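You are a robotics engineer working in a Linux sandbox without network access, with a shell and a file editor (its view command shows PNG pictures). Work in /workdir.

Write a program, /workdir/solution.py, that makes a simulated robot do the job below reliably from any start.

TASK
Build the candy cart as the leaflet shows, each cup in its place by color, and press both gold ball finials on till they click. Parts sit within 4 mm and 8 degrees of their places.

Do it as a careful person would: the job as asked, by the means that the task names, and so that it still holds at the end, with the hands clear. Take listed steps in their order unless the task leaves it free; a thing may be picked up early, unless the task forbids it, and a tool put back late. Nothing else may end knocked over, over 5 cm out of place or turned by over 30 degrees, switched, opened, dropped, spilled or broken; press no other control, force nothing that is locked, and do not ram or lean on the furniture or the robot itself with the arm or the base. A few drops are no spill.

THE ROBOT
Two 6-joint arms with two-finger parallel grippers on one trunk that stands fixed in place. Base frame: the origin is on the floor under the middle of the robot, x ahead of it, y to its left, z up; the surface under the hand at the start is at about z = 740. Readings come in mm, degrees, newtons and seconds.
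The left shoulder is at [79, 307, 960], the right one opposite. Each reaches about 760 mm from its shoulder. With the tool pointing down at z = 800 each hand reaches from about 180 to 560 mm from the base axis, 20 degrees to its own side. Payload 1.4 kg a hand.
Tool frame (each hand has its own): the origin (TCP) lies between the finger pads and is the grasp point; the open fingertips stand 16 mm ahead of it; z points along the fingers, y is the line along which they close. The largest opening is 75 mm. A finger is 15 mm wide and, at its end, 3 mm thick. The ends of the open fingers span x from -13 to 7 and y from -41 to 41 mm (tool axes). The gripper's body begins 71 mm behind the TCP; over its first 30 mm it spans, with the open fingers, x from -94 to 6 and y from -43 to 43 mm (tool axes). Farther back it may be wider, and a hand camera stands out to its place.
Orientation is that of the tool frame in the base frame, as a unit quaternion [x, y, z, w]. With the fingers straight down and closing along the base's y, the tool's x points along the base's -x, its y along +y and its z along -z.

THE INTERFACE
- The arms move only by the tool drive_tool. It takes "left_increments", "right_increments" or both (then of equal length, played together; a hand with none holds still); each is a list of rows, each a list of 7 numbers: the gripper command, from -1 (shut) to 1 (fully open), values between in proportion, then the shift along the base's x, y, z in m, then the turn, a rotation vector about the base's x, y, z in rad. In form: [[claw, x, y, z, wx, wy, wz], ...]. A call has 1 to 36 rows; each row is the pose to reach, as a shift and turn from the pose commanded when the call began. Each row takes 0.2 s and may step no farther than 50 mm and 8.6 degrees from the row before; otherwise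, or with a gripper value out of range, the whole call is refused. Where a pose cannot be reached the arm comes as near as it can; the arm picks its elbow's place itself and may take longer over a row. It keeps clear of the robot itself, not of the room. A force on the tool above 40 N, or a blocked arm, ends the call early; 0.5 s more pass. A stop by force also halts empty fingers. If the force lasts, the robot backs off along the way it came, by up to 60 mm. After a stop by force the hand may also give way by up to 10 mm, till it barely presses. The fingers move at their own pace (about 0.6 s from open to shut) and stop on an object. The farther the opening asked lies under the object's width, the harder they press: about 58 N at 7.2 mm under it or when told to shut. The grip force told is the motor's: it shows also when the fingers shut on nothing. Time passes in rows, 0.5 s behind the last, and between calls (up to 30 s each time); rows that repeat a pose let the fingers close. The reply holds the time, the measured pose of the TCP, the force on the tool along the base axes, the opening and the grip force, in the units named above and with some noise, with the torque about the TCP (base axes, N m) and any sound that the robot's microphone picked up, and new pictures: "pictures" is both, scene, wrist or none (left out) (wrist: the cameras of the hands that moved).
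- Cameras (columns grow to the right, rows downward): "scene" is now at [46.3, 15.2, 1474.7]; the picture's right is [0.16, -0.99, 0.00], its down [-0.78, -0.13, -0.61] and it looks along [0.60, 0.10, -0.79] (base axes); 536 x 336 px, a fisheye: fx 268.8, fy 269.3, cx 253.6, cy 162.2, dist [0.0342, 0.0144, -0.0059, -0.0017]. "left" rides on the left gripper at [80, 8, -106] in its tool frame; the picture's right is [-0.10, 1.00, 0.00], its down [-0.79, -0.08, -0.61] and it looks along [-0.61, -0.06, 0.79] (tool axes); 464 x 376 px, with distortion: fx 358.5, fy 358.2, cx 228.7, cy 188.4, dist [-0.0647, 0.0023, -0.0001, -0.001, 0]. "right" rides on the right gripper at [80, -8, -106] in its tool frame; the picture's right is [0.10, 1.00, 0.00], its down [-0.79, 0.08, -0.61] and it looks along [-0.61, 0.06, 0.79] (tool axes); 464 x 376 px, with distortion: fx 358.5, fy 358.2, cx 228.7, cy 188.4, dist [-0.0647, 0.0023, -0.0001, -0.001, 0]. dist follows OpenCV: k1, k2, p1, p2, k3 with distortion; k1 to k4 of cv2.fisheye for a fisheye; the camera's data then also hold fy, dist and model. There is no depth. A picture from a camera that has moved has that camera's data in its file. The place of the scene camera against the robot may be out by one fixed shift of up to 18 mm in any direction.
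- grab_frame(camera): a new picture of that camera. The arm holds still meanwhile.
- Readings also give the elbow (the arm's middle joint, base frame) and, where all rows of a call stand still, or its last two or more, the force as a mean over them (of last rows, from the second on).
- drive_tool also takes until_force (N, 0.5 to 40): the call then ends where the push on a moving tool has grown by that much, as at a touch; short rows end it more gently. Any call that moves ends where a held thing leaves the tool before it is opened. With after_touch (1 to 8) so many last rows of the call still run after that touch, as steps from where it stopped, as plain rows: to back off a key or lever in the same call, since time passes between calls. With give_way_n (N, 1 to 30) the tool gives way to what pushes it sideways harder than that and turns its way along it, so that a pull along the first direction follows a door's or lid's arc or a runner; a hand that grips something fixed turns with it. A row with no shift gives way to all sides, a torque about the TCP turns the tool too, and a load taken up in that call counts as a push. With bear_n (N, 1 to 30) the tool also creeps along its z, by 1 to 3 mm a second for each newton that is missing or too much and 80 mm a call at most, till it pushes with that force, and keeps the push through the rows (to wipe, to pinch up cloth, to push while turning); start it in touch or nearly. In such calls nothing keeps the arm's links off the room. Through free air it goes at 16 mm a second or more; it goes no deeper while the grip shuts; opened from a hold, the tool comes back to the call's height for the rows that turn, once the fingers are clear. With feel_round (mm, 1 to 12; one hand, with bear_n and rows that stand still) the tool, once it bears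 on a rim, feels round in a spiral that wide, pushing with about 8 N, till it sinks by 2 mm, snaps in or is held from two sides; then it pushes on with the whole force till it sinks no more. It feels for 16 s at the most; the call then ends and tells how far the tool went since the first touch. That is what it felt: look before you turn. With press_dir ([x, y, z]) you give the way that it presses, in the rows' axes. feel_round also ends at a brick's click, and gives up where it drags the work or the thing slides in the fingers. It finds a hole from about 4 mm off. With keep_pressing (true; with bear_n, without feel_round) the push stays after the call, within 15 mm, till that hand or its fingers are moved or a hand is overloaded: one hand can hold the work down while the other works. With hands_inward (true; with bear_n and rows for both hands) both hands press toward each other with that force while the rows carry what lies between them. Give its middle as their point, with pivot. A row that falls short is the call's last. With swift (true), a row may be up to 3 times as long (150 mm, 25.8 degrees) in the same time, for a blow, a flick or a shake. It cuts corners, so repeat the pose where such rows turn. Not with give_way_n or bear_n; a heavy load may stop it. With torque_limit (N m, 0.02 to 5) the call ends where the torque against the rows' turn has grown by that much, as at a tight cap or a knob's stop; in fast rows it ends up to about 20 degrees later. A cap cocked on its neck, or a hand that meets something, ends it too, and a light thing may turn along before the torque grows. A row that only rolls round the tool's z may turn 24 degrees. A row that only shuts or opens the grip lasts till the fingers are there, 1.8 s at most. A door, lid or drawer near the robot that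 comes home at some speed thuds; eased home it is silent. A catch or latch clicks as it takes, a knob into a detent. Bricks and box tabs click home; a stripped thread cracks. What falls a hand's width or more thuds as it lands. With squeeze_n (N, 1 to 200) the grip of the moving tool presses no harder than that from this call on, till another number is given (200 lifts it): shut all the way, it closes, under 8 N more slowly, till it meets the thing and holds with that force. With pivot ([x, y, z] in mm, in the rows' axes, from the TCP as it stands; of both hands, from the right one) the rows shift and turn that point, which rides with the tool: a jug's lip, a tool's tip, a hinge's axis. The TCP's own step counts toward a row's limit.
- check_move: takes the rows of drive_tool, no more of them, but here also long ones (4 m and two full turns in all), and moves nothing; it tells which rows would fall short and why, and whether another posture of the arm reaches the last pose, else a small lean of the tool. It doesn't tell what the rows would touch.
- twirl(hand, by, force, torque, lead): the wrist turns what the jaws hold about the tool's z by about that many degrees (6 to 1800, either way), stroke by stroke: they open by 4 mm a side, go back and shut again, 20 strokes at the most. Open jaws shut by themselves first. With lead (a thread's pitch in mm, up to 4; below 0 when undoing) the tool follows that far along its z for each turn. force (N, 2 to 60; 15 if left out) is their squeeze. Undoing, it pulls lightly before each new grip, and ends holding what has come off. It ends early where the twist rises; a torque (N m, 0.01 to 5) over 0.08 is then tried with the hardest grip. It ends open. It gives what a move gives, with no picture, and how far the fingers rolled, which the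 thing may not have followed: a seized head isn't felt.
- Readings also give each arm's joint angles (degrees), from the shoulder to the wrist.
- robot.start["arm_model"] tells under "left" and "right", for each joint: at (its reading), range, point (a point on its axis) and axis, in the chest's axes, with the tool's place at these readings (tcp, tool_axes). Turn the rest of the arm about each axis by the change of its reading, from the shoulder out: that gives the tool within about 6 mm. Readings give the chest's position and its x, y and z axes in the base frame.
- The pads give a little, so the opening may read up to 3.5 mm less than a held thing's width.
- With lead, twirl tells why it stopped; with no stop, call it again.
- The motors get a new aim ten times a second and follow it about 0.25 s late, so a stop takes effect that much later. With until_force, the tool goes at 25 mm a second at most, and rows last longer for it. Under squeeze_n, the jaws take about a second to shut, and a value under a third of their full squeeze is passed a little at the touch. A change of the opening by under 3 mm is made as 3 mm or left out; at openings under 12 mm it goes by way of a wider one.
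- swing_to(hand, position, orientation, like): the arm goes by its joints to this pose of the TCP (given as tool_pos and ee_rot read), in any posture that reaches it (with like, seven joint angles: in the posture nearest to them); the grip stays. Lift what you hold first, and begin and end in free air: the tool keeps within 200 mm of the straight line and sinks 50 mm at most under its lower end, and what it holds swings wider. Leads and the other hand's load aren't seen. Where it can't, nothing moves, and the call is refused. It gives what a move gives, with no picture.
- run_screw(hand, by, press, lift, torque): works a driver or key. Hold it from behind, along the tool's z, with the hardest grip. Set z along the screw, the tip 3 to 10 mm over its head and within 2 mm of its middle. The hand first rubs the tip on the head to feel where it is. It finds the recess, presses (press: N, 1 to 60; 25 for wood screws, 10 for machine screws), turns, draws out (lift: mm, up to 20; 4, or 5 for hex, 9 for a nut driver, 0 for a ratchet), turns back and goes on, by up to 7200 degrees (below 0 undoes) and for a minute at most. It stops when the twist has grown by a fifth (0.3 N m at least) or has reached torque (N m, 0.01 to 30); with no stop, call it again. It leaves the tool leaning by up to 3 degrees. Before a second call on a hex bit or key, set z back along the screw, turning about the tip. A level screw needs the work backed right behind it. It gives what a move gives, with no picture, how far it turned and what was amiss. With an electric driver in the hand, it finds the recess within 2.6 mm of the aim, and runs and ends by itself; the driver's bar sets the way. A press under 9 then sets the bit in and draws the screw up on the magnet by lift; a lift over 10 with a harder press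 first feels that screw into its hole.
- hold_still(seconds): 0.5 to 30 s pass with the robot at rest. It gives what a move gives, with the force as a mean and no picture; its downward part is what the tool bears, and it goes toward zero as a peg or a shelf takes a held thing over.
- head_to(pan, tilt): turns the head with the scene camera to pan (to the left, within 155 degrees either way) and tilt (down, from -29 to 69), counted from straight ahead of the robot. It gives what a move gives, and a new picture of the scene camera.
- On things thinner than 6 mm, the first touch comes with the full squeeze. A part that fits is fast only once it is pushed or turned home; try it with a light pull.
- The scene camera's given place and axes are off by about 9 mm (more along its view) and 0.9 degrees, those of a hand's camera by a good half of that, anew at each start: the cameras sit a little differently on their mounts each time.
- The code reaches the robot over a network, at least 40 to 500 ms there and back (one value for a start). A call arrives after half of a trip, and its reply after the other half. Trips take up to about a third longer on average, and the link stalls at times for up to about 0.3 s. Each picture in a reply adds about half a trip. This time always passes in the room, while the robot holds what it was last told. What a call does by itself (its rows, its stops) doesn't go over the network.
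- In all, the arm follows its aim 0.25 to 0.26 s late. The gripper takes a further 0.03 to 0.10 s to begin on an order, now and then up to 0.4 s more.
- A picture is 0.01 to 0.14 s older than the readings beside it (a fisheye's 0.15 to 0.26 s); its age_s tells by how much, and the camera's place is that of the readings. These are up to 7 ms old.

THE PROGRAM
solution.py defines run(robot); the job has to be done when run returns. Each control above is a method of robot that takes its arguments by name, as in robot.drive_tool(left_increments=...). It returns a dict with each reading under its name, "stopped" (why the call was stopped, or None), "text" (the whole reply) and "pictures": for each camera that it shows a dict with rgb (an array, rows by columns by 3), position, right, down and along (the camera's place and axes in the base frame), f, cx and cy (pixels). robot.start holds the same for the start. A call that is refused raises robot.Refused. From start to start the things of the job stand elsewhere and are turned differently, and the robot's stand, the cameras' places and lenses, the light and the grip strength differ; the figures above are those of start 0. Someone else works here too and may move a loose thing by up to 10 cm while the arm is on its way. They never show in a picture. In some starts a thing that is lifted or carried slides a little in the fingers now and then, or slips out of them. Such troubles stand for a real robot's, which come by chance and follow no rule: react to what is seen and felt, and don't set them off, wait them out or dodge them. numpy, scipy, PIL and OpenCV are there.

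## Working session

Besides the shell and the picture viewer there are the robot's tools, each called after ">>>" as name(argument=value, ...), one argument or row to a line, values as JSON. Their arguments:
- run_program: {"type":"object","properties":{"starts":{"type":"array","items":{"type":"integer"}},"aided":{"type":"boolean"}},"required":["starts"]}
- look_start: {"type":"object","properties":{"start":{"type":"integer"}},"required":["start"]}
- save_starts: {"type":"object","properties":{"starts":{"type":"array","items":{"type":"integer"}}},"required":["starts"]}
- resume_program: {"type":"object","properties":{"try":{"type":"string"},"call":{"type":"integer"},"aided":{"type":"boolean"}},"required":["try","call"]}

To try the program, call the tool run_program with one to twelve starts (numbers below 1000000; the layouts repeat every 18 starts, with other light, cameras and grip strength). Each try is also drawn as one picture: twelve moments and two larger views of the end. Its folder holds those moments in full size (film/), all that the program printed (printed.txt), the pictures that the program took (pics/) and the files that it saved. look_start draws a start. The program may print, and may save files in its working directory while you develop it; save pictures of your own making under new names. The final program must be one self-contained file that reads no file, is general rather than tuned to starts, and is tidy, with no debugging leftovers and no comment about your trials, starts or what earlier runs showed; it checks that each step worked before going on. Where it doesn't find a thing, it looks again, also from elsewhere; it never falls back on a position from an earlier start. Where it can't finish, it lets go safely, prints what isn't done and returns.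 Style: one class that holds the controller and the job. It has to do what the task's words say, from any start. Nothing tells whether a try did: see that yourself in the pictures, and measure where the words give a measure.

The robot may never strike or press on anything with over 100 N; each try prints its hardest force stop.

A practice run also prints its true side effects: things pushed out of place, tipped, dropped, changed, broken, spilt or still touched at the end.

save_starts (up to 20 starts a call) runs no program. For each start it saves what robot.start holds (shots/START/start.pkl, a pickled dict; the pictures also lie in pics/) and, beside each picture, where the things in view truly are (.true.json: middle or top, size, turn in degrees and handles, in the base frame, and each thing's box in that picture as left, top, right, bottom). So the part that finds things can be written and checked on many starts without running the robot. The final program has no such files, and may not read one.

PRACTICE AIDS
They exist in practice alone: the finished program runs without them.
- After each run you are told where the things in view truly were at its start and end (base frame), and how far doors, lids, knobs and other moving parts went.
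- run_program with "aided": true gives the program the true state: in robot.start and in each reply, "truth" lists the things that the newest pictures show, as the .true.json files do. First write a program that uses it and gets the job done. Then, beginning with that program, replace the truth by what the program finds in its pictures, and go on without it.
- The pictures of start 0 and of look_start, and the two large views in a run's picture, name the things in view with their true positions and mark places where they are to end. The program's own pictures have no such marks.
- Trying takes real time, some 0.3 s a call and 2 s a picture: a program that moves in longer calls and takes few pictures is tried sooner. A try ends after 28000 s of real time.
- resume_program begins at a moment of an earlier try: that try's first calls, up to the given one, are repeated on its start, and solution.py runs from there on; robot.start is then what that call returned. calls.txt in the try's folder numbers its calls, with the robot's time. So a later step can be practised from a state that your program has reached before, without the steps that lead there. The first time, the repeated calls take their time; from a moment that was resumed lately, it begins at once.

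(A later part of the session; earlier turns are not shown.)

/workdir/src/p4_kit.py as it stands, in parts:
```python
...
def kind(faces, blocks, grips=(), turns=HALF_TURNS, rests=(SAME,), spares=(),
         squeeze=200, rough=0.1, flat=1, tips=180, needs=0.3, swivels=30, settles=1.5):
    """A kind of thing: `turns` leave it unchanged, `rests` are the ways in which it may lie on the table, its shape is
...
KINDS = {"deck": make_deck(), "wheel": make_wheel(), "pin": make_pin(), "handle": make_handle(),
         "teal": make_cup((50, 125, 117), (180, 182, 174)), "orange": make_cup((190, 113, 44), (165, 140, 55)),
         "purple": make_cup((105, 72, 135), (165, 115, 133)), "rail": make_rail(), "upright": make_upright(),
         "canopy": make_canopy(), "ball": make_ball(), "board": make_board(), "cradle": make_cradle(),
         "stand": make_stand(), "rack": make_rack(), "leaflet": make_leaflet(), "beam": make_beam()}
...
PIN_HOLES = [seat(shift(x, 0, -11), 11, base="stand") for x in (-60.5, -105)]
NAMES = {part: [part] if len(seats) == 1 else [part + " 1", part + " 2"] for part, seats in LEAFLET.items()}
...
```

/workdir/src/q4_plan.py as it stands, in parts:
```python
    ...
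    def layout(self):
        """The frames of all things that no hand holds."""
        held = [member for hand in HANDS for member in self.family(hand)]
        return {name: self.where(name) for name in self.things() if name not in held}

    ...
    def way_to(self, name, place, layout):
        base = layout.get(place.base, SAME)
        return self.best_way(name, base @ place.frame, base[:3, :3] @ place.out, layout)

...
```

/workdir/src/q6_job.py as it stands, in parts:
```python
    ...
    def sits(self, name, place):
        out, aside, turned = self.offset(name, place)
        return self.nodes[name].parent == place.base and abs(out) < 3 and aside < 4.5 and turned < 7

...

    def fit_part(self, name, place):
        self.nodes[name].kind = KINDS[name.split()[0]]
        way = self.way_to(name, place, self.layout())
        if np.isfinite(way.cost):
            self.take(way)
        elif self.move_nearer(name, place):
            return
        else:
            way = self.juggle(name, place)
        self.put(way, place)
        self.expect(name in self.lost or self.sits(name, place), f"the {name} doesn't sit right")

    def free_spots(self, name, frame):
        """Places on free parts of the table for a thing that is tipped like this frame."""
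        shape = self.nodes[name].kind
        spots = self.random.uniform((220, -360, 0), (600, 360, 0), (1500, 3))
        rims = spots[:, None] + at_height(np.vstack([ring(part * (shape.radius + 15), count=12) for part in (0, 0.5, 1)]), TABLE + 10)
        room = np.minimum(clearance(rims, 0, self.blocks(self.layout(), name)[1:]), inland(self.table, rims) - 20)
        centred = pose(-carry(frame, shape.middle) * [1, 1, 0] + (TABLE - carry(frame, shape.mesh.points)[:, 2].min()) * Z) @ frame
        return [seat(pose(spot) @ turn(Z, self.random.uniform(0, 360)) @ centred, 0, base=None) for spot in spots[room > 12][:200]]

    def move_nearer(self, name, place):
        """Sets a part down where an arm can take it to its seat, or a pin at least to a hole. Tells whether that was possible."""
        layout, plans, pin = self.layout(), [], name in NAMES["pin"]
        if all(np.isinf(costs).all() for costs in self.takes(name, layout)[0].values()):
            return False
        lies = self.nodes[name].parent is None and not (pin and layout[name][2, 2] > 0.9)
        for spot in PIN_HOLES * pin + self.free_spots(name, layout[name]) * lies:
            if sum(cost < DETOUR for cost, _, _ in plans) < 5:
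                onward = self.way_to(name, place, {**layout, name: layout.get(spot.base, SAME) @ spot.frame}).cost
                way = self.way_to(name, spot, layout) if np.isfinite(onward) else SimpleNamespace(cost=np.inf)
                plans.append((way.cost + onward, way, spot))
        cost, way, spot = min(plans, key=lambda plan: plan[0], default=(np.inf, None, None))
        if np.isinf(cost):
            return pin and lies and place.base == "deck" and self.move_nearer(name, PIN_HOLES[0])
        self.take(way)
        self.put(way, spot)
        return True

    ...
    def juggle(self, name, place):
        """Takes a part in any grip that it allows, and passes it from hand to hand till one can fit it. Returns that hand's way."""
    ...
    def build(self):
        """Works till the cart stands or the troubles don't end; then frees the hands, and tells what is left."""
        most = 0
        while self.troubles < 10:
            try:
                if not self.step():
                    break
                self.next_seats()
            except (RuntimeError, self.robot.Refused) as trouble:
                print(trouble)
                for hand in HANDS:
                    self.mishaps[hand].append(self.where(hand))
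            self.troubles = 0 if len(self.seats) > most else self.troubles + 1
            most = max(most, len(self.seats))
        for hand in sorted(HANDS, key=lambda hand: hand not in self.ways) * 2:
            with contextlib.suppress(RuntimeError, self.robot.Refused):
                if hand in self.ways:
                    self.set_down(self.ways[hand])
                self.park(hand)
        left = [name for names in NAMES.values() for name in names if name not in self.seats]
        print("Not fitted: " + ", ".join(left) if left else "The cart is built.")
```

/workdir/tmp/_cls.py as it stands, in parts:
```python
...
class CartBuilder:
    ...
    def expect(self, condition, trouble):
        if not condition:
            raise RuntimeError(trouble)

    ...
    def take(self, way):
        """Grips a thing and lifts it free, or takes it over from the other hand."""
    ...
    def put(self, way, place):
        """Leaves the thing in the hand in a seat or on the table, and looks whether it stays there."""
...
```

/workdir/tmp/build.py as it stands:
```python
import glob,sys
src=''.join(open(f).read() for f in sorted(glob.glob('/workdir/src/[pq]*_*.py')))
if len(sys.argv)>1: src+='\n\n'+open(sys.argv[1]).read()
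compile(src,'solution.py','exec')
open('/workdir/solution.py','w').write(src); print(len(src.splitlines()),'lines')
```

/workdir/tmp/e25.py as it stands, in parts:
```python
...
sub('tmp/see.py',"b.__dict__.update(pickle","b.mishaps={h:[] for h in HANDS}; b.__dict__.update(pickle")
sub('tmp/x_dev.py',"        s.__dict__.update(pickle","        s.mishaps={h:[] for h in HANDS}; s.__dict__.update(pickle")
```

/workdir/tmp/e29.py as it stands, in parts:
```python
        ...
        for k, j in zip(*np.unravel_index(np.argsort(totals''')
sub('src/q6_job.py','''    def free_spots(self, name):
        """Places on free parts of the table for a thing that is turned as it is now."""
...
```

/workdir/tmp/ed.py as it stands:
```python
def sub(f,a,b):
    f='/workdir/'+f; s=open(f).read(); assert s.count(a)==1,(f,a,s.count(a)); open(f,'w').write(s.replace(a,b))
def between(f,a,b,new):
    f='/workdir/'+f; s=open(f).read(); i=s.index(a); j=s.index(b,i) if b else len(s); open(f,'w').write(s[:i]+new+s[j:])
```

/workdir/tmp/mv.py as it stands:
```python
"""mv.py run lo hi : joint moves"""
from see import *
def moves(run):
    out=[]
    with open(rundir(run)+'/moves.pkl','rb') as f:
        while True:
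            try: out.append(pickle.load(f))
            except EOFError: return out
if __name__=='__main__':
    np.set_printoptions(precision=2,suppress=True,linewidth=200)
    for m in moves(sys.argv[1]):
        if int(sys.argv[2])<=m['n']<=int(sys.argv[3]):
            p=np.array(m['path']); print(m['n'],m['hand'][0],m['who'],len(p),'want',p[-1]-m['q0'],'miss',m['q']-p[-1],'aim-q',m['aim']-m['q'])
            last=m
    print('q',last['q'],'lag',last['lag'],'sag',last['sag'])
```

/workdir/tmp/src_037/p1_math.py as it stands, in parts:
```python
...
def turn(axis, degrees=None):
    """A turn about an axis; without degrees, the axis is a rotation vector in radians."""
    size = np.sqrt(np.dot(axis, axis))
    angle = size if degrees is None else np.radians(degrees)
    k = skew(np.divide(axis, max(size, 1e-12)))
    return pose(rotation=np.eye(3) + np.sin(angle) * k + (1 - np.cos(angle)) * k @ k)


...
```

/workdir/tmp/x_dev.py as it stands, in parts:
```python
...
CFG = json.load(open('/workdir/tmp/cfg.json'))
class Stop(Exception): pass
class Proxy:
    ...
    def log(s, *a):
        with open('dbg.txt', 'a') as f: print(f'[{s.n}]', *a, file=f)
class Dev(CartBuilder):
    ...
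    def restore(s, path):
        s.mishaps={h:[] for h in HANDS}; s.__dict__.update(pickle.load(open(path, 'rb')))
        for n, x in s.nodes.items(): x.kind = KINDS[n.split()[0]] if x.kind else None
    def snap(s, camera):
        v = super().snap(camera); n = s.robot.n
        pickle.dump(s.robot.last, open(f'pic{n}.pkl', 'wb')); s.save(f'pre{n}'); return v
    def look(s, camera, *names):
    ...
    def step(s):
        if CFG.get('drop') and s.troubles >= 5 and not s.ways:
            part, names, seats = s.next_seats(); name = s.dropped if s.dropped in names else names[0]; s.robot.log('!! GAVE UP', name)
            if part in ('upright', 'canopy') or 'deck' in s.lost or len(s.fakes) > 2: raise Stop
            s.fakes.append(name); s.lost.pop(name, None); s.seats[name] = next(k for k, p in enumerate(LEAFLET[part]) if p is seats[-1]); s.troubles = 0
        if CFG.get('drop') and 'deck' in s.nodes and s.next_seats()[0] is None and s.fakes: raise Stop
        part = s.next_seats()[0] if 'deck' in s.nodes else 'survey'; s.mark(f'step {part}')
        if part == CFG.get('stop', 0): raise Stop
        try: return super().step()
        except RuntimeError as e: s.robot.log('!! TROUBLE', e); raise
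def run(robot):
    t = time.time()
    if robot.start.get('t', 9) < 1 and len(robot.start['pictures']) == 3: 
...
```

```bash
cd /workdir/tmp; cat ../src/q5_hand.py ../src/q7_run.py
```

```text
    # ------------------------------------------------------------ taking and leaving

    def expect(self, condition, trouble):
        if not condition:
            raise RuntimeError(trouble)

    def spot(self, hand, name):
        """Looks at a thing that the hand is about to take."""
        if self.look(hand, name) == [False]:
            self.lost[name] = self.where(name)
        self.expect(name not in self.lost, f"the {name} isn't where it was")
        self.expect(not self.recheck(), f"something near the {name} has moved")
        return self.where(name)

    def take(self, way):
        """Grips a thing and lifts it free, or takes it over from the other hand."""
        hand, name, grip, node = way.hand, way.name, way.grip, self.nodes[way.name]
        giver = self.ways.get(node.parent)
        if way.blocker:
            self.take(self.best_way(way.blocker, self.where(way.blocker), LIFT * Z, self.layout(), [OTHER[hand]]))
        if not giver:
            self.make_room(hand)
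        self.set_fingers(hand, grip.width + self.wide())
        self.go(hand, self.where(name) @ way.hold @ shift(z=-grip.depth - HOVER))
        self.loosen(name, self.flat_doubt(self.where(name), 0.5, 0.3))
        tool = self.spot(hand, name) @ way.hold
        self.glide(hand, tool @ shift(z=-grip.depth - 3), 6)
        self.nudge(hand, tool @ shift(z=-grip.depth - 3), (0, 0, 8), tool[:3, 2], 1.2)
        tool = self.spot(hand, name) @ way.hold
        self.glide(hand, tool, 4, 0)
        self.nudge(hand, tool, (0, 0, 8), tool[:3, 2], 0.7)
        if grip.sink:
            self.glide(hand, tool @ shift(z=grip.sink + 0.5), 2, 0)
        self.set_fingers(hand, 0, node.kind.squeeze)
        if not self.holds(way):
            self.lost[name] = self.where(name)
            self.draw_back(way, self.wide())
        self.expect(name not in self.lost, f"the fingers missed the {name}")
        self.ways[hand], way.upright = way, self.where(name)[2, 2] > 0.97
        if giver:
            way.origin = giver.origin
            self.leave(giver, hand)
        else:
            lift = self.lift(name, self.layout())
            depth = min(LEAFLET[name.split()[0]][0].depth, 11) if node.parent else 0
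            way.origin = seat(self.where(name, node.parent), depth, base=node.parent)
            self.hand_to(name, hand)
            self.loosen(name, spread(0.5, 0.8) + self.leeway(name) / 16)
            self.glide(hand, pose(lift) @ self.where(hand), 5)
        self.check_hold(way)
        self.centre(way)
        self.look(hand, name)

    def holds(self, way):
        return max(way.grip.width - 4, 0.7) < self.arms[way.hand].width < way.grip.width + 2

    def check_hold(self, way):
        self.expect(self.holds(way), f"the {way.name} slipped out of the fingers")

    def centre(self, way):
        """Takes in that the fingers hold a thing between them, and flat if it has flat faces."""
        step = step_between(SAME, self.where(way.name, way.hand) @ way.hold)
        flat = self.nodes[way.name].kind.flat and not way.grip.sink
        frame = moved(SAME, step * [1, 0, 1, 1 - flat, 0, 1 - flat]) @ inv(way.hold)
        noise = spread((50, 0.15, 50), (0.3, way.swivels, 0.3) if flat else 30)
        self.correct(way.name, way.hand, frame, adjoint(way.hold) @ noise @ adjoint(way.hold).T)

    def aim(self, way, place, out=0.0, aside=SAME):
        """The tool frame that holds a thing so far out of its seat."""
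        return self.where(place.base) @ pose(out * place.way) @ place.frame @ aside @ way.turned @ self.where(way.hand, way.name)

    def swing(self, way, place, start, size, phase):
        """Bears the thing lightly on what is before it, and swings it ever wider, so that it drops in as it passes the mouth."""
        goals, hand = [], way.hand
        for part in np.linspace(0, 1, 33):
            across, along, twist = size * min(0.3 + 1.5 * part, 1) * np.sin(np.pi * part * np.array([8, 5, 3]) + phase * np.arange(3))
            aside = shift(0.5 * along, across) @ turn(Z, 0.35 * twist)
            if len(self.nodes[way.name].kind.turns) > 2:
                angle, radius = (1260 * part, 1.2 * size * part) if phase % 2 else (270 * part, across)
                aside = pose(carry(aligning(Z, place.way) @ turn(Z, angle + 57 * phase), radius * X))
            goals.append(self.aim(way, place, start - min(12 * part, 2.5), aside))
        push = -1.3 * self.where(place.base)[:3, :3] @ place.way
        self.glide(hand, goals, 10, 0, self.strain(hand, self.where(way.name, hand)[:3, 3], push))

    def advance(self, way, place, out):
        """Moves the thing straight on to so far out of its seat, and tells how far out its hindmost end has stayed."""
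        self.glide(way.hand, self.aim(way, place, min(out, self.offset(way.name, place)[0] - 0.5)), 2.5, 0)
        if not place.way[2] or len(way.cameras) > 1:
            self.review(way, place, 3)
        slant = place.span * abs(place.way @ self.where(way.name, place.base)[:3, :3] @ place.length)
        return self.offset(way.name, place)[0] + slant * (place.span > 20)

    def nearest_turn(self, name, place):
        """Of the turns that leave a thing unchanged, the one that brings it nearest to its seat's frame."""
        turns = self.nodes[name].kind.turns
        return turns[np.einsum("kij,ij->k", (self.where(name, place.base) @ turns)[:, :3, :3], place.frame[:3, :3]).argmax()]

    def offset(self, name, place):
        """How far a thing is out of its seat along its way in and across it, and by how many degrees it is turned."""
        frame = self.where(name, place.base) @ self.nearest_turn(name, place)
        miss, twist = frame[:3, 3] - place.frame[:3, 3], np.degrees(turn_vector(inv(place.frame) @ frame))
        return miss @ place.way, norm(np.cross(miss, place.way)), norm(twist * self.nodes[name].kind.shows)

    def anchor(self, name, place):
        """Takes in that a thing has gone into its seat, which leaves it little play."""
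        noise = spread(0.5 + 1.5 * np.abs(place.way), 2 + 90 * (1 - self.nodes[name].kind.shows))
        if self.nodes[name].parent in HANDS:
            self.loosen(name, self.leeway(name) / 16)
        self.correct(name, place.base, place.frame @ inv(self.nearest_turn(name, place)), noise)

    def sway(self, names, kept):
        """Takes in that the parts with tabs, and the canopy, can move only within the play of their seats."""
        for name in names:
            part = name.split()[0]
            if part in SWAY:
                place = LEAFLET[part][self.seats[name]]
                self.relax(name, place.frame @ inv(self.nearest_turn(name, place)), SWAY[part], kept)

    def review(self, way, place, slide):
        """Looks at the thing in the hand and at its base, after a touch that may have moved either."""
        self.check_hold(way)
        self.loosen("deck", self.flat_doubt(self.where("deck"), slide, slide / 2))
        self.loosen(way.name, spread(0.3, 0.5))
        self.sway(self.seats, 0.8)
        self.centre(way)
        for camera in way.cameras:
            self.look(camera, place.base, way.name)
        if way.name == "canopy" and place.base == "deck":
            a, b = sorted((carry(self.where(name, "deck"), (0, 0, 124)) for name in NAMES["upright"]), key=lambda dowel: dowel[0])
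            place.frame = shift(*(a + b)[:2] / 2, place.frame[2, 3]) @ aligning(X, (b - a) * [1, 1, 0])
        return self.offset(way.name, place)

    def view_from_side(self, hand, frame, side=0, steep=False):
        """Takes the hand to where it looks at a frame across its x axis, if it can; from the robot's left if `side` is 1."""
        def cost(view):
            across = np.cos(np.radians(view[1] - heading(frame)))
            return view[0] + 2 * across ** 2 + (-3 if steep else 2) * view[2][2, 2] ** 2 + side * np.sin(np.radians(view[1]))

        for _, _, tool in sorted(self.viewpoints(hand, frame[:3, 3], (240, 280, 330, 380), (10, 20, 30, 45, 60)), key=cost)[:3]:
            with contextlib.suppress(RuntimeError):
                self.go(hand, tool)
                return True
        return False

    def watch(self, way, place, side):
        """Brings the free hand to where it sees the seat from the side. The canopy is best seen together with the deck."""
        hand, high = OTHER[way.hand], way.name == "canopy"
        if not self.load(hand):
            self.set_fingers(hand, 75)
            mouth = self.where(place.base) @ pose(place.way * (-55 if high else place.depth + 5)) @ place.frame
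            if self.view_from_side(hand, mouth, side, high and side >= 0):
                way.cameras = [way.hand, hand]

    def line_up(self, way, place):
        """Holds the thing just before the mouth of its seat."""
        hand, out = way.hand, self.where(place.base)[:3, :3] @ place.way
        self.glide(hand, self.aim(way, place, place.depth + 3), 4)
        for _ in range(2):
            far = self.review(way, place, 0.5)[1] > 2
            self.nudge(hand, self.aim(way, place, place.depth + 2.2), self.where(way.name, hand)[:3, 3], out, place.play, place.span)
            if not far:
                break

    def push_home(self, way, place):
        """Pushes a thing into its seat, and jiggles it where it catches. Tells whether it is in far enough to be let go."""
        if any(self.advance(way, place, max(place.depth - deep, -2)) > place.depth - enough for deep, enough in ((4, 1.2), (9, 3))):
            return False
        if way.name in NAMES["ball"]:
            return self.review(way, place, 1.5)[1] < 3.5 and self.press(way, place)
        for size in (0, 0, 1.5, 1.5):
            out = self.offset(way.name, place)[0]
            if out > 1.2:
                if size:
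                    self.swing(way, place, out, size, 0)
                self.advance(way, place, -2)
        out, aside, _ = self.review(way, place, 1.5)
        return out < max(2.2, 0.4 * place.depth * place.way[2]) and aside < 3.5

    def insert(self, way, place):
        """Brings the thing in the hand into its seat. If it doesn't go in at once, the other hand's camera helps."""
        hand, name, place = way.hand, way.name, copy.copy(place)
        self.go(hand, self.aim(way, place, place.depth + 10))
        self.loosen(name, self.leeway(name) / 16)
        self.review(way, place, 0.5)
        if self.recheck():
            self.go(hand, self.aim(way, place, place.depth + 10))
        for attempt, size in enumerate(SWINGS):
            if attempt in (0 if name == "canopy" else 2, 6, 9):
                self.watch(way, place, {6: -2, 9: 2}.get(attempt, 0))
                self.review(way, place, 0.5)
            self.line_up(way, place)
            if size:
                self.swing(way, place, place.depth + 1.5, size, attempt)
            if self.push_home(way, place):
                return self.anchor(name, place)
            back, way.swivels = place.depth + 4 - self.offset(name, place)[0], 1.3 * way.swivels
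            self.glide(hand, pose(back * self.where(place.base)[:3, :3] @ place.way) @ self.where(hand), 4, 0)
        self.expect(False, f"the {name} won't go in")

    def press(self, way, place):
        """Presses the thing in the hand straight down, harder and harder, till it clicks.
        A command far beyond the tool counts as a blocked arm if a call ends there, so the hardest pushes ease off within their call."""
        hand, arm, self.heard = way.hand, self.arms[way.hand], ""
        point, start, rest = self.where(way.name, hand)[:3, 3], self.where(hand), arm.posture + arm.sag
        for force in range(3, 40, 3):
            slopes = self.slopes(hand, point)
            aim = rest - np.degrees(force * slopes[2] / STIFFNESS)
            rows = [*np.linspace(arm.aim, aim, 9)[1:], aim]
            if gap(*chain(arm.mounts, [aim, arm.posture])[:, 6])[0] > 85:
                rows += [aim, *np.linspace(aim, arm.aim, 7)[1:]]
            halted, now = self.send(hand, rows)["halted"], self.where(hand)
            if any(sound in self.heard for sound in ("snap", "click")):
                self.clicked.add(way.name)
            if halted or way.name in self.clicked or force > 5 and self.offset(way.name, place)[0] > 5.5:
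                break
            miss = np.r_[(carry(start, point) - carry(now, point)) * [1, 1, 0], turn_vector(start @ inv(now))]
            rest = rest + 0.6 * np.degrees(np.linalg.solve(slopes, miss))
        self.send(hand, np.linspace(arm.aim, arm.posture + arm.sag, 6)[1:])
        return way.name in self.clicked

    def draw_back(self, way, play):
        self.set_fingers(way.hand, way.grip.width + play)
        self.glide(way.hand, self.where(way.hand) @ shift(z=-way.grip.depth - HOVER), 5, 0)

    def leave(self, way, base):
        """Lets go of a thing, and draws the hand back."""
        self.follow(way.hand, [self.arms[way.hand].posture], learn=0)
        self.hand_to(way.name, base)
        del self.ways[way.hand]
        self.draw_back(way, LOOSE)
        self.loosen("deck", self.flat_doubt(self.where("deck"), 1, 0.5))
        self.loosen(way.name, wobble(self.nodes[way.name].kind, 1, self.nodes[way.name].kind.settles))

    def put(self, way, place):
        """Leaves the thing in the hand in a seat or on the table, and looks whether it stays there."""
        hand, name = way.hand, way.name
        self.make_room(hand)
        if place.base:
            self.insert(way, place)
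        else:
            self.go(hand, self.aim(way, place, LIFT))
            self.check_hold(way)
            self.look(hand, name)
            self.glide(hand, self.aim(way, place, -1.5), 3, 0)
        self.leave(way, place.base)
        if not place.base:
            self.lay(name, place.frame @ way.turned, 3, 2)
        if not any([self.look(camera, *filter(None, (place.base, name)))[-1] for camera in way.cameras]):
            self.lost[name] = self.where(name)

    def make_room(self, hand):
        other = OTHER[hand]
        if gap(self.where(other), self.stance(other, *PARK))[0] > 30:
            self.park(other)



def run(robot):
    CartBuilder(robot).build()
```

```bash
cd /workdir/tmp; cat ed.py; sed -n 285,318p ../runs/038_start105/dbg.txt | cut -c1-200 | grep -v "look"; cat > e30.py <<'E'
from ed import *
sub('src/q6_job.py', "except (RuntimeError, self.robot.Refused) as trouble:", "except (RuntimeError, ValueError, self.robot.Refused) as trouble:")
sub('src/q6_job.py', "with contextlib.suppress(RuntimeError, self.robot.Refused):", "with contextlib.suppress(RuntimeError, ValueError, self.robot.Refused):")
E
python3 e30.py; grep -n ValueError ../src/*.py
echo '{"try":"038_start105","call":605,"exec":"for w in b.ways.values(): w.number += int(w.number > 8)"}' > cfg.json; python3 build.py x_dev.py
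```

```text
def sub(f,a,b):
    f='/workdir/'+f; s=open(f).read(); assert s.count(a)==1,(f,a,s.count(a)); open(f,'w').write(s.replace(a,b))
def between(f,a,b,new):
    f='/workdir/'+f; s=open(f).read(); i=s.index(a); j=s.index(b,i) if b else len(s); open(f,'w').write(s[:i]+new+s[j:])
[559] == step ball t=958
[559]   meet right 7 1.7 -> 32.8 13 (array([ 414.1, -152.1,  889.8]), array([-0.2,  0.9, -0.5])) 15s
[559]   meet right 1 2.2 -> 34.8 12 (array([ 344. , -214.6,  945.9]), array([ 0.6,  0.7, -0.4])) 13s
[559]   meet right 4 1.2 -> 33.1 13 (array([274.8, 102. , 895.5]), array([ 0.4,  0.9, -0.2])) 16s
[559]   meet right 5 1.4 -> 33.2 14 (array([216.7,  53.5, 911.7]), array([ 0.4,  0.6, -0.7])) 16s
[559]   meet right 6 1.5 -> 32.7 14 (array([275.1,  78.2, 887.6]), array([-0.3,  0.8, -0.5])) 16s
[559]   meet right 0 2.0 -> 35.5 11 (array([ 415.5, -193.8,  971.6]), array([ 0.1,  0.9, -0.5])) 11s
[559]   meet right 3 2.8 -> 34.6 13 (array([308.9,  56. , 944.8]), array([ 0.2,  0.7, -0.6])) 15s
[559]   meet left 1 3.8 -> 34.8 11 (array([263.5, 136.8, 956.3]), array([ 0.5, -0.8, -0.3])) 13s
[559]   meet right 2 3.7 -> 34.9 12 (array([249.5,  77.2, 990.8]), array([ 0.4,  0.9, -0. ])) 14s
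[559]   meet right 22 4.3 -> 33.8 13 (array([194.5,  50.9, 984.7]), array([ 0.3,  0.9, -0.4])) 16s
[559]  take ball 2 right #6 w23 cost 1.5 tilt 30 at [ 351.6 -192.8  757.9]
[581]   held 21.4 [-0.1  0.   0.2 -0.3 -0.8 -0.3]
[581]   meet right 6 1.5 -> 33.1 13 (array([259.2,  97.2, 922.2]), array([ 0.5,  0.8, -0.4])) 16s
[583]  take ball 2 left #13 w23 cost 33.1 tilt 51 at [268.3 109.  923.5]
[600]   held 21.6 [ 0.6  0.  -1.4  0.4 -0.   0.4]
[600]   meet left 13 33.1 -> 12.6 8 (array([142.4,  17.9, 971.2]), array([-0.6, -0.7, -0.4])) 7s
[603]  take ball 2 right #8 w23 cost 12.6 tilt 41 at [133.3  11.1 976.5]
[605] !! None {'right hand out of reach, approached as far as the arm can': "row 34 (row 34: the arm would meet the robot's body; short by 14.0 mm and 4.0 degrees)"} []
[605] !! TROUBLE the right arm was held up
[605] == step ball t=1100
[606] !! TROUBLE there is no room to set the ball 2 down
[606] == step ball t=1102
[607] !! TROUBLE there is no room to set the ball 2 down
[607] == step ball t=1107
[608] !! TROUBLE there is no room to set the ball 2 down
../src/q6_job.py:187:            except (RuntimeError, ValueError, self.robot.Refused) as trouble:
../src/q6_job.py:194:            with contextlib.suppress(RuntimeError, ValueError, self.robot.Refused):
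2347 lines
```

>>> resume_program(
  try="038_start105",
  call=605,
)

```text
start 105: the program ran to its end; ended at 1102 s after 1 calls; force stops 0; side effects: cart finial is still touched; picture: runs/042_start105/film.png
truly, at the start (base frame, mm): plywood cart deck middle [550.0, 145.0, 784.0], turned 86.0 degrees; pink cart wheel middle [395.0, 457.0, 791.0], turned -90.0 degrees; gold axle pin middle [427.0, 160.0, 754.0], turned 104.0 degrees; white scalloped rail middle [455.0, 405.0, 765.0], turned -90.0 degrees; white cart upright middle [580.0, 450.0, 817.0], turned -90.0 degrees; pink cart wheel middle [395.0, 353.0, 791.0], turned -90.0 degrees; gold axle pin middle [414.0, 28.0, 754.0], turned -23.0 degrees; white scalloped rail middle [515.0, 405.0, 765.0], turned -90.0 degrees; white cart upright middle [580.0, 360.0, 817.0], turned -90.0 degrees; teal candy cup middle [500.0, -210.0, 757.0], turned -106.0 degrees; orange candy cup middle [517.0, -311.0, 757.0], turned 18.0 degrees; purple candy cup middle [469.0, -106.0, 757.0], turned -141.0 degrees; striped canopy middle [654.0, -199.0, 759.0], turned -78.0 degrees; candy chalkboard middle [385.0, -137.0, 784.0], turned -90.0 degrees; cart handle middle [375.0, 170.0, 761.0], turned 0.0 degrees; gold ball finial middle [354.0, -187.0, 751.0], turned -169.0 degrees
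truly, at the end (base frame, mm): plywood cart deck middle [547.0, 47.0, 784.0], turned 151.0 degrees; pink cart wheel middle [473.0, 22.0, 786.0], turned 152.0 degrees; white scalloped rail middle [546.0, 92.0, 812.0], turned 151.0 degrees; white cart upright middle [610.0, 12.0, 864.0], turned -119.0 degrees; pink cart wheel middle [528.0, 122.0, 786.0], turned -29.0 degrees; white scalloped rail middle [508.0, 23.0, 812.0], turned 151.0 degrees; white cart upright middle [444.0, 103.0, 864.0], turned -118.0 degrees; teal candy cup middle [575.0, 32.0, 817.0], turned -129.0 degrees; orange candy cup middle [528.0, 58.0, 817.0], turned -36.0 degrees; purple candy cup middle [480.0, 84.0, 817.0], turned -141.0 degrees; striped canopy middle [527.0, 58.0, 920.0], turned -29.0 degrees; candy chalkboard middle [385.0, -137.0, 784.0], turned -90.0 degrees; cart handle middle [651.0, -9.0, 818.0], turned -29.0 degrees; gold ball finial middle [135.0, 14.0, 969.0], turned 90.0 degrees; gold ball finial middle [345.0, -330.0, 751.0], turned 56.0 degrees
```

```bash
cd /workdir/tmp; cut -c1-900 ../runs/042_start105/dbg.txt | tail -20
```

```text
[605] == step ball t=0
[606] !!  File "solution.py", line 2212, in step
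    self.tidy_up()
    ~~~~~~~~~~~~^^
  File "solution.py", line 2189, in tidy_up
    self.set_down(way)
    ~~~~~~~~~~~~~^^^^^
  File "solution.py", line 2175, in set_down
    spot = next((spot for spot in spots if self.suits(way, spot)), None)
  File "solution.py", line 2175, in <genexpr>
    spot = next((spot for spot in spots if self.suits(way, spot)), None)
                                           ~~~~~~~~~~^^^^^^^^^^^
  File "solution.py", line 1590, in suits
    costs = self.leaves(way.hand, way.name, place)[way.number]
            ~~~~~~~~~~~~~~~~~~~~~~~~~~~~~~~~~~~~~~^^^^^^^^^^^^
IndexError: index 14 is out of bounds for axis 0 with size 10

[606] == end t=1102
[606] ** real 3 cpu 1
```

```bash
cd /workdir/tmp; cat > e31.py <<'E'
from ed import *
sub('src/q6_job.py', "except (RuntimeError, ValueError, self.robot.Refused) as trouble:", "except Exception as trouble:")
sub('src/q6_job.py', "with contextlib.suppress(RuntimeError, ValueError, self.robot.Refused):", "with contextlib.suppress(Exception):")
sub('tmp/x_dev.py', "class Stop(Exception): pass", "class Stop(BaseException): pass")
sub('tmp/x_dev.py', "        except RuntimeError as e: s.robot.log('!! TROUBLE', e); raise\n", "        except RuntimeError as e: s.robot.log('!! TROUBLE', e); raise\n        except Exception: s.robot.log('!! CRASH', traceback.format_exc()[-900:]); raise\n")
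sub('tmp/x_dev.py', "x.kind = KINDS[n.split()[0]] if x.kind else None\n", "x.kind = KINDS[n.split()[0]] if x.kind else None\n        for w in s.ways.values():\n            if w.number >= len(s.nodes[w.name].kind.grips): s.nodes[w.name].kind = s.nodes[w.name].kind.awkward\n")
E
python3 e31.py; python3 build.py x_dev.py
```

```text
2350 lines
```

>>> resume_program(
  try="038_start105",
  call=605,
)

```text
start 105: the program ran to its end; ended at 2123 s after 426 calls; force stops 0; side effects: cart finial on the floor; picture: runs/043_start105/film.png
truly, at the start (base frame, mm): plywood cart deck middle [550.0, 145.0, 784.0], turned 86.0 degrees; pink cart wheel middle [395.0, 457.0, 791.0], turned -90.0 degrees; gold axle pin middle [427.0, 160.0, 754.0], turned 104.0 degrees; white scalloped rail middle [455.0, 405.0, 765.0], turned -90.0 degrees; white cart upright middle [580.0, 450.0, 817.0], turned -90.0 degrees; pink cart wheel middle [395.0, 353.0, 791.0], turned -90.0 degrees; gold axle pin middle [414.0, 28.0, 754.0], turned -23.0 degrees; white scalloped rail middle [515.0, 405.0, 765.0], turned -90.0 degrees; white cart upright middle [580.0, 360.0, 817.0], turned -90.0 degrees; teal candy cup middle [500.0, -210.0, 757.0], turned -106.0 degrees; orange candy cup middle [517.0, -311.0, 757.0], turned 18.0 degrees; purple candy cup middle [469.0, -106.0, 757.0], turned -141.0 degrees; striped canopy middle [654.0, -199.0, 759.0], turned -78.0 degrees; candy chalkboard middle [385.0, -137.0, 784.0], turned -90.0 degrees; cart handle middle [375.0, 170.0, 761.0], turned 0.0 degrees; gold ball finial middle [354.0, -187.0, 751.0], turned -169.0 degrees
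truly, at the end (base frame, mm): plywood cart deck middle [547.0, 47.0, 784.0], turned 151.0 degrees; pink cart wheel middle [473.0, 22.0, 786.0], turned 152.0 degrees; gold axle pin middle [466.0, 8.0, 794.0], turned -21.0 degrees; white scalloped rail middle [508.0, 23.0, 812.0], turned 151.0 degrees; white cart upright middle [444.0, 103.0, 864.0], turned -118.0 degrees; striped canopy middle [527.0, 58.0, 920.0], turned -29.0 degrees; candy chalkboard middle [385.0, -137.0, 784.0], turned -90.0 degrees; gold ball finial middle [207.0, 182.0, 12.0], turned -146.0 degrees; gold ball finial middle [345.0, -330.0, 751.0], turned 56.0 degrees; white bearing disc middle [385.0, -595.0, 744.0], turned -90.0 degrees; rainbow wheel middle [540.0, -515.0, 754.0], turned -70.0 degrees
the ball 2 slipped out of the fingers
the ball 2 is nowhere to be seen
the ball 2 is nowhere to be seen
the ball 2 is nowhere to be seen
the ball 2 is nowhere to be seen
the ball 2 is nowhere to be seen
the ball 2 is nowhere to be seen
the ball 2 is nowhere to be seen
the ball 2 is nowhere to be seen
the ball 2 is nowhere to be seen
the ball 2 is nowhere to be seen
Not fitted: ball 1, ball 2, board
```

```bash
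cd /workdir/tmp; cut -c1-200 ../runs/043_start105/dbg.txt | head -12; python3 mv.py ../runs/043_start105 605 612 2>&1 | cut -c1-220 | head -20; sed -n 1,8p ../runs/043_start105/calls.txt | cut -c1-200; sed -n 600,612p ../runs/043_start105/calls.txt | cut -c1-200
```

```text
[605] == step ball t=0
[610]  look l ball 2:0.72/51/0/1.2 ball 2:0.73/49/0/1.1
[615]  look l ball 2:0.65/61/5/7.3
[615] ** put ball 2 l None x0 [ 5.8 -0.8  0.   1.2]
[615]   meet left 29 4.7 -> inf 0 (array([ 436. ,   60.3, 1005.7]), array([ 0.5, -0.3, -0.8])) 9s
[615]   meet left 15 4.6 -> 13.4 9 (array([349.8, 160.6, 934.2]), array([-0. , -0.8, -0.6])) 7s
[615]   meet left 30 4.7 -> inf 0 (array([208.7,  10.6, 992.3]), array([ 0.1, -0.5, -0.9])) 8s
[615]   meet left 31 4.9 -> 29.6 6 (array([332.5, -67.9, 949.8]), array([ 0.8, -0.6, -0.1])) 8s
[615]   meet left 17 5.7 -> inf 0 (array([ 175. , -127.4,  969.6]), array([ 0.3, -1. , -0.1])) 8s
[615]   meet left 16 4.7 -> 30.0 6 (array([370.5, 190.1, 962.8]), array([ 0.3, -0.7, -0.6])) 8s
[615]   meet left 14 5.1 -> 13.1 9 (array([402.2, 113.1, 995.4]), array([ 0.1, -0.9, -0.3])) 7s
[615]  take ball 2 left #15 w23 cost 4.6 tilt 16 at [372.1 261.3 759.5]
608 r go<go 2 want [-160.03   11.7   -15.89   24.18  -34.2    57.52] miss [ 0.74  0.14  0.18  0.15  0.01 -0.07] aim-q [-0.84  0.32 -1.05  0.36 -0.69  0.44]
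609 l go<go 4 want [-25.52  13.59  -1.06 -19.59  67.43 -93.37] miss [ 0.07  0.15 -0.17  0.13 -0.28  0.08] aim-q [ 0.06  0.17  0.38 -0.09  0.6   0.31]
611 l glide<put 3 want [-0.01  4.16  1.03 -5.    0.31  0.12] miss [ 0.08  0.04 -0.28  0.5  -0.27  0.02] aim-q [ 0.33  0.22  0.56 -0.5   0.66  1.06]
612 l leave<put 1 want [0. 0. 0. 0. 0. 0.] miss [ 0.15 -0.08 -0.25  0.34 -0.    0.07] aim-q [ 0.25 -0.42 -0.06  0.09 -0.02  0.66]
q [ 14.29  31.39 120.01  29.97  87.87 -69.17] lag [0.29 0.77 0.59 0.43 0.45 0.37] sag [ 0.4  -0.51 -0.31  0.42 -0.02  0.73]
1 3.7 s drive_tool
2 7.7 s drive_tool
3 9.0 s head_to
4 9.2 s grab_frame
5 10.7 s drive_tool
6 13.5 s drive_tool
7 13.6 s grab_frame
8 16.0 s drive_tool
600 1071.8 s grab_frame
601 1085.6 s drive_tool
602 1089.3 s drive_tool
603 1089.4 s grab_frame
604 1091.3 s drive_tool
605 1099.7 s drive_tool
606 1101.9 s drive_tool
607 1113.0 s drive_tool
608 1116.0 s drive_tool
609 1120.5 s drive_tool
610 1120.6 s grab_frame
611 1123.6 s drive_tool
612 1124.6 s drive_tool
```

```bash
cd /workdir/tmp; cut -c1-220 ../runs/043_start105/dbg.txt | sed -n 13,50p
```

```text
[618]  look l ball 2:0.64/57/3/1.4
[620]  look l ball 2:0.64/59/6/1.9
[626]  look l ball 2:0.40/49/1/3.4 ball 2:0.44/46/4/10.2
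[626]   held 21.8 [-0.5 -0.   1.5  0.1 -1.   0. ]
[626]   meet left 15 4.6 -> 14.0 9 (array([366.8, 144.4, 957.7]), array([ 0.1, -0.9, -0.5])) 8s
[628]  look l ball 2:0.68/51/1/1.6 ball 2:0.73/50/1/1.0 purple:0.26/22/2/3.0
[628]  take ball 2 right #9 w23 cost 14.0 tilt 63 at [359.5 131.  954.9]
[631]  look r ball 2:0.70/37/1/2.1 ball 2:0.73/38/0/1.5
[634]  look r ball 2:0.52/40/10/5.3 ball 2:0.67/37/1/2.7
[645] !! None {'heard': 'thud'} ['heard: thud']
[646] !! None {'heard': 'thud, thud'} ['heard: thud, thud']
[646] !! TROUBLE the ball 2 slipped out of the fingers
[646] == step ball t=1224
[654]  look s deck:0.59/74/0/2.3
[665] !! find ball 2 4 False [   0.    0. 5000.] -> [   0.    0. 5000.] [0. 0. 1.]
[691] !! find ball 2 15 False [   0.    0. 5000.] -> [   0.    0. 5000.] [0. 0. 1.]
[691] !! TROUBLE the ball 2 is nowhere to be seen
[691] == step ball t=1310
[694]  look s deck:0.60/70/0/2.1
[705] !! find ball 2 4 False [   0.    0. 5000.] -> [   0.    0. 5000.] [0. 0. 1.]
[727] !! find ball 2 13 False [   0.    0. 5000.] -> [   0.    0. 5000.] [0. 0. 1.]
[727] !! TROUBLE the ball 2 is nowhere to be seen
[727] == step ball t=1398
[730]  look s deck:0.61/67/0/2.0
[741] !! find ball 2 4 False [   0.    0. 5000.] -> [   0.    0. 5000.] [0. 0. 1.]
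[765] !! find ball 2 14 False [   0.    0. 5000.] -> [   0.    0. 5000.] [0. 0. 1.]
[765] !! TROUBLE the ball 2 is nowhere to be seen
[765] == step ball t=1485
[768]  look s deck:0.56/71/0/3.2 rail 2:0.29/43/0/2.8
[779] !! find ball 2 4 False [   0.    0. 5000.] -> [   0.    0. 5000.] [0. 0. 1.]
[801] !! find ball 2 13 False [   0.    0. 5000.] -> [   0.    0. 5000.] [0. 0. 1.]
[801] !! TROUBLE the ball 2 is nowhere to be seen
[801] == step ball t=1573
[804]  look s deck:0.58/71/0/2.7
[815] !! find ball 2 4 False [   0.    0. 5000.] -> [   0.    0. 5000.] [0. 0. 1.]
[841] !! find ball 2 15 False [   0.    0. 5000.] -> [   0.    0. 5000.] [0. 0. 1.]
[841] !! TROUBLE the ball 2 is nowhere to be seen
[841] == step ball t=1661
```

```bash
cd /workdir/tmp; sed -n 634,647p ../runs/043_start105/calls.txt; python3 mv.py ../runs/043_start105 632 647 2>&1 | cut -c1-160 | head -20; cat z.py; timeout 200 python3 z.py ../runs/043_start105 "628:ball 2" "631:ball 2" "634:ball 2" 2>&1 | tail -3
```

```text
634 1200.6 s grab_frame
635 1203.6 s drive_tool
636 1204.6 s drive_tool
637 1205.7 s drive_tool
638 1206.7 s drive_tool
639 1207.7 s drive_tool
640 1208.8 s drive_tool
641 1209.8 s drive_tool
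642 1210.8 s drive_tool
643 1217.8 s drive_tool
644 1218.8 s drive_tool
645 1220.4 s drive_tool
646 1223.6 s drive_tool
647 1226.0 s drive_tool
632 r glide<take 1 want [-0.19  1.18 -0.08 -1.98 -0.24  0.69] miss [-0.14  0.24 -1.15  0.88 -0.55 -0.22] aim-q [-0.19  0.1   0.37 -1.74 -0.06  0.83]
633 r nudge<take 1 want [0.   0.   0.   0.92 0.22 0.24] miss [-0.   -0.1   0.12 -0.01 -0.12 -0.32] aim-q [-0.06 -0.37  0.28 -0.02  0.82  0.99]
635 r glide<take 2 want [-1.02  4.48 -2.02 -3.68 -0.57 -0.14] miss [ 0.12 -0.78 -0.53  1.11 -1.17 -0.44] aim-q [-0.41  1.05  0.08 -2.29  0.77  0.4 ]
636 r nudge<take 1 want [0.   0.7  0.   0.   1.36 0.52] miss [ 0.   -0.71  0.04  0.06 -1.32 -0.26] aim-q [-0.06  0.98  0.33 -0.67  2.07  1.04]
637 r nudge<take 1 want [0.   0.65 0.   0.   1.31 0.41] miss [ 0.18 -0.58 -0.1   0.22 -0.79 -0.12] aim-q [-0.24  1.1   0.47 -0.84  2.11  1.  ]
638 r nudge<take 1 want [0.   0.6  0.   0.   1.3  0.25] miss [ 0.09 -0.48  0.05 -0.21 -0.87 -0.16] aim-q [-0.18  1.2   0.34 -0.45  2.54  1.07]
639 r nudge<take 1 want [0.   0.54 0.   0.   1.15 0.  ] miss [ 0.22 -0.35 -0.12  0.08 -0.44  0.06] aim-q [-0.32  1.23  0.5  -0.7   2.49  0.49]
640 r nudge<take 1 want [0.   0.46 0.   0.   1.1  0.  ] miss [ 0.17 -0.14 -0.24  0.04 -0.48 -0.05] aim-q [-0.32  1.15  0.64 -0.67  2.72  0.59]
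641 r nudge<take 1 want [0.   0.39 0.   0.   1.07 0.  ] miss [ 0.2  -0.17 -0.24  0.16 -0.37  0.06] aim-q [-0.38  1.23  0.68 -0.8   2.82  0.48]
642 r nudge<take 1 want [-0.78  0.    0.    0.61 -1.37  0.  ] miss [ 0.21 -0.03 -0.4   0.11 -0.31 -0.06] aim-q [-0.64  0.43  0.88 -0.2   1.03  0.6 ]
644 l leave<take 1 want [0. 0. 0. 0. 0. 0.] miss [-0.08  0.01  0.16 -0.75 -0.09  0.56] aim-q [ 0.4  -0.62 -0.04  0.66  0.03  0.18]
646 l glide<draw_back 3 want [-4.84 -0.19 -3.96 12.72 -0.51 -9.83] miss [ 0.82  0.19  0.02 -1.36 -1.46  0.22] aim-q [-0.8  -0.05 -0.49  1.8   0.96  0.2 ]
q [ -8.83  13.15 123.09  41.65  25.54  84.04] lag [0.3  0.76 0.59 0.52 0.45 0.32] sag [ 0.32 -0.61  0.12 -0.09 -0.06  0.74]
"""z.py run n:focus[+others][@halfsize] ... : zoom on the focus thing, raw and with the belief"""
from see import *
ims=[]
for a in sys.argv[2:]:
    a,_,crop=a.partition('@'); n,_,names=a.partition(':'); n=int(n); d=rundir(sys.argv[1]); h=int(crop or 45)
    n=min((int(f.split('pic')[-1][:-4]) for f in glob.glob(d+'/pic*.pkl')),key=lambda k:(k<n,abs(k-n)))
    b,v=picture(sys.argv[1],n); names=names.replace('_',' ').split('+')
    c=project(v,carry(b.where(names[0],v.camera),b.shape(names[0]).middle)); s=150/h
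    M=np.array([[s,0,150-s*c[0]],[0,s,150-s*c[1]]]); im=cv2.warpAffine(np.ascontiguousarray(bright(v.image)[...,::-1]),M,(300,300),flags=cv2.INTER_CUBIC); raw=im.copy()
    bodies=b.bodies(names,v.camera); e=visible_edges(v,bodies,render(v,bodies,b.scenery(v,names)),2)
    for p in project(v,e.spots): cv2.circle(im,tuple(np.round((p*s+M[:,2])*16).astype(int).tolist()),16,(255,255,0),-1,cv2.LINE_AA,4)
    if v.cam!='scene': im,raw=im[::-1,::-1],raw[::-1,::-1]
    im=np.vstack([raw,im]); cv2.putText(im,str(n),(3,14),0,0.5,(0,255,255)); ims.append(im)
cv2.imwrite('/tmp/see.png',np.hstack(ims))
```

```bash
cd /workdir/tmp; timeout 200 python3 z.py ../runs/043_start105 "628:ball_2+left@90" "631:ball_2+left+right@110" "634:ball_2+left+right@110" 2>&1 | tail -3
```

```text
(no output)
```

View /tmp/see.png

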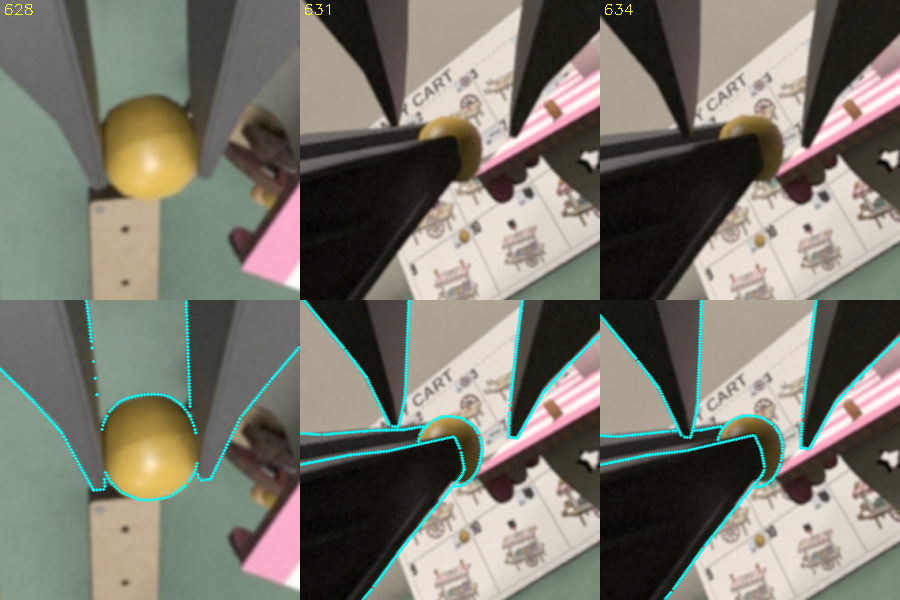

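```bash
cd /workdir/tmp; cat > e32.py <<'E'
from ed import *
between('src/q6_job.py', "    def fit_part(self, name, place):", "    def free_spots", '''    def pick_up(self, name, place):
        """Takes a part so that it can go to its seat, and returns the way. None: it was only set down in a better place.
        A ball is too small to be handed over safely, so all its grips are tried without that first."""
        shape = KINDS[name.split()[0]]
        for variant in (shape, shape.awkward) if name in NAMES["ball"] else (shape,):
            self.nodes[name].kind = variant
            way = self.way_to(name, place, self.layout())
            if np.isfinite(way.cost):
                self.take(way)
                return way
            if self.move_nearer(name, place):
                return None
        return self.juggle(name, place)

    def fit_part(self, name, place):
        way = self.pick_up(name, place)
        if way:
            self.put(way, place)
            self.expect(name in self.lost or self.sits(name, place), f"the {name} doesn't sit right")

''')
sub('src/q6_job.py', '''        for spot in PIN_HOLES * pin + self.free_spots(name, layout[name]) * lies:
''', '''        tippings = [turn(X, angle) for angle in (0, 75, 105)] if name in NAMES["ball"] else [layout[name]] * lies
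        for spot in PIN_HOLES * pin + [spot for frame in tippings for spot in self.free_spots(name, frame)[:200 // len(tippings)]]:
''')
sub('src/q6_job.py', "for spot in spots[room > 12][:200]]", "for spot in spots[room > 12]]")
E
python3 e32.py; cp ../runs/043_start105/post615.pkl ../runs/043_start105/ck615.pkl; cat why.py | head -30; cat mock.py | head -40
```

```text
from see import *
def why(b,name,frame,out,play,L=None):
    L=L or b.layout()
    for hand in HANDS:
        shape=b.nodes[name].kind; st=grip_stations(shape,frame,out); P,room=b.postures(hand,st); room=room.reshape(st.shape[:3]).min(2); ok=room>1
        blocks=b.blocks(L,name); cr=crowding(shape,frame,st,blocks,play,ok); ok2=np.isfinite(cr)
        hull={n:round(float(clearance(carry(frame,shape.hull)+[[out],[out+35*Z]],0,b.blocks({n:L[n]})[1:]).min()),1) for n in L if n!=name}
        s=f'{hand} reach {ok.sum()} (best room {room.max():.0f}) uncrowded {ok2.sum()} hull { {n:v for n,v in hull.items() if v<8} }'
        if ok.any() and not ok2.any():
            pl,r=gripper_balls(round(shape.grips[0].width+play)); pts=carry_all(st[ok].reshape(-1,4,4),pl)
            C={n:clearance(pts,r,b.blocks({n:L[n]})).reshape(-1,5).min(1) for n in L if n!=name}; k=np.min(list(C.values()),0).argmax(); s+=f' crowd { {n:round(float(v[k]),1) for n,v in C.items() if v[k]<8} }'
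        if ok2.any():
            Q=P.reshape(*ok.shape,5,6)[ok2][:,::2].reshape(-1,6); C={n:clearance(*b.outline(hand,Q),b.blocks({n:L[n]})).reshape(-1,3).min(1) for n in L if n!=name}; k=np.min(list(C.values()),0).argmax(); s+=f' arm { {n:round(float(v[k]),1) for n,v in C.items() if v[k]<8} }'
        print('  ',s)
if __name__=='__main__':
    b=belief(f'{rundir(sys.argv[1])}/ck{sys.argv[2]}.pkl'); part,names,seats=b.next_seats(); L=b.layout(); print(part,names,L['deck'][:2,3],heading(L['deck']))
    for n in names: print('take',n,L[n][:3,3]); why(b,n,L[n],LIFT*Z,WIDE)
    for p in seats: print('leave',(L[p.base]@p.frame)[:3,3]); why(b,names[0],L[p.base]@p.frame,L[p.base][:3,:3]@p.out,LOOSE)
"""kinematic mock of the robot, no pictures"""
import pickle,sys,numpy as np
class Refused(Exception): pass
class Mock:
    Refused=Refused
    def __init__(s,S,start):
        s.S=S; s.start=start; s.arms={h:S['make_arm'](start,h) for h in S['HANDS']}
        s.T={h:S['chain'](a.mounts,a.start)[0,6] for h,a in s.arms.items()}; s.w={h:75. for h in s.T}; s.calls=0; s.rows=0
    def reply(s):
        r={'stopped':None,'text':'','pictures':{},'t':s.rows*.2}
        for h,T in s.T.items():
            r[h+'_tool_pos']=T[:3,3].copy(); r[h+'_ee_rot']=s.S['Rotation'].from_matrix(T[:3,:3]).as_quat(); r[h+'_width']=s.w[h]; r[h+'_ft_force']=[0,0,0]; r[h+'_mean force']=[0,0,0]
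        s.calls+=1; return r
    def drive_tool(s,left_increments=None,right_increments=None,**k):
        for h,rows in (('left',left_increments),('right',right_increments)):
            if rows is None: continue
            assert 1<=len(rows)<=36; T0=s.T[h]; s.rows+=len(rows)
            for row in rows:
                assert -1<=row[0]<=1
                T=s.S['turn'](np.array(row[4:]))@T0; T[:3,3]=T0[:3,3]+np.array(row[1:4])*1000
                d,a=s.S['gap'](s.T[h],T); assert d<=50 and a<=8.6,(d,a)
                s.T[h]=T; s.w[h]=(row[0]+1)*37.5
        return s.reply()
    def head_to(s,**k): return s.reply()
    def grab_frame(s,**k): return {'pictures':{},'stopped':None,'text':''}
    def hold_still(s,**k): return s.reply()
if __name__=='__main__':
    S={}; exec(compile(open('/workdir/solution.py').read(),'/workdir/solution.py','exec'),S)
    for k in sys.argv[1:]:
        m=Mock(S,pickle.load(open(f'/workdir/shots/{k}/start.pkl','rb'))); S['run'](m); print(k,m.calls,m.rows)
```

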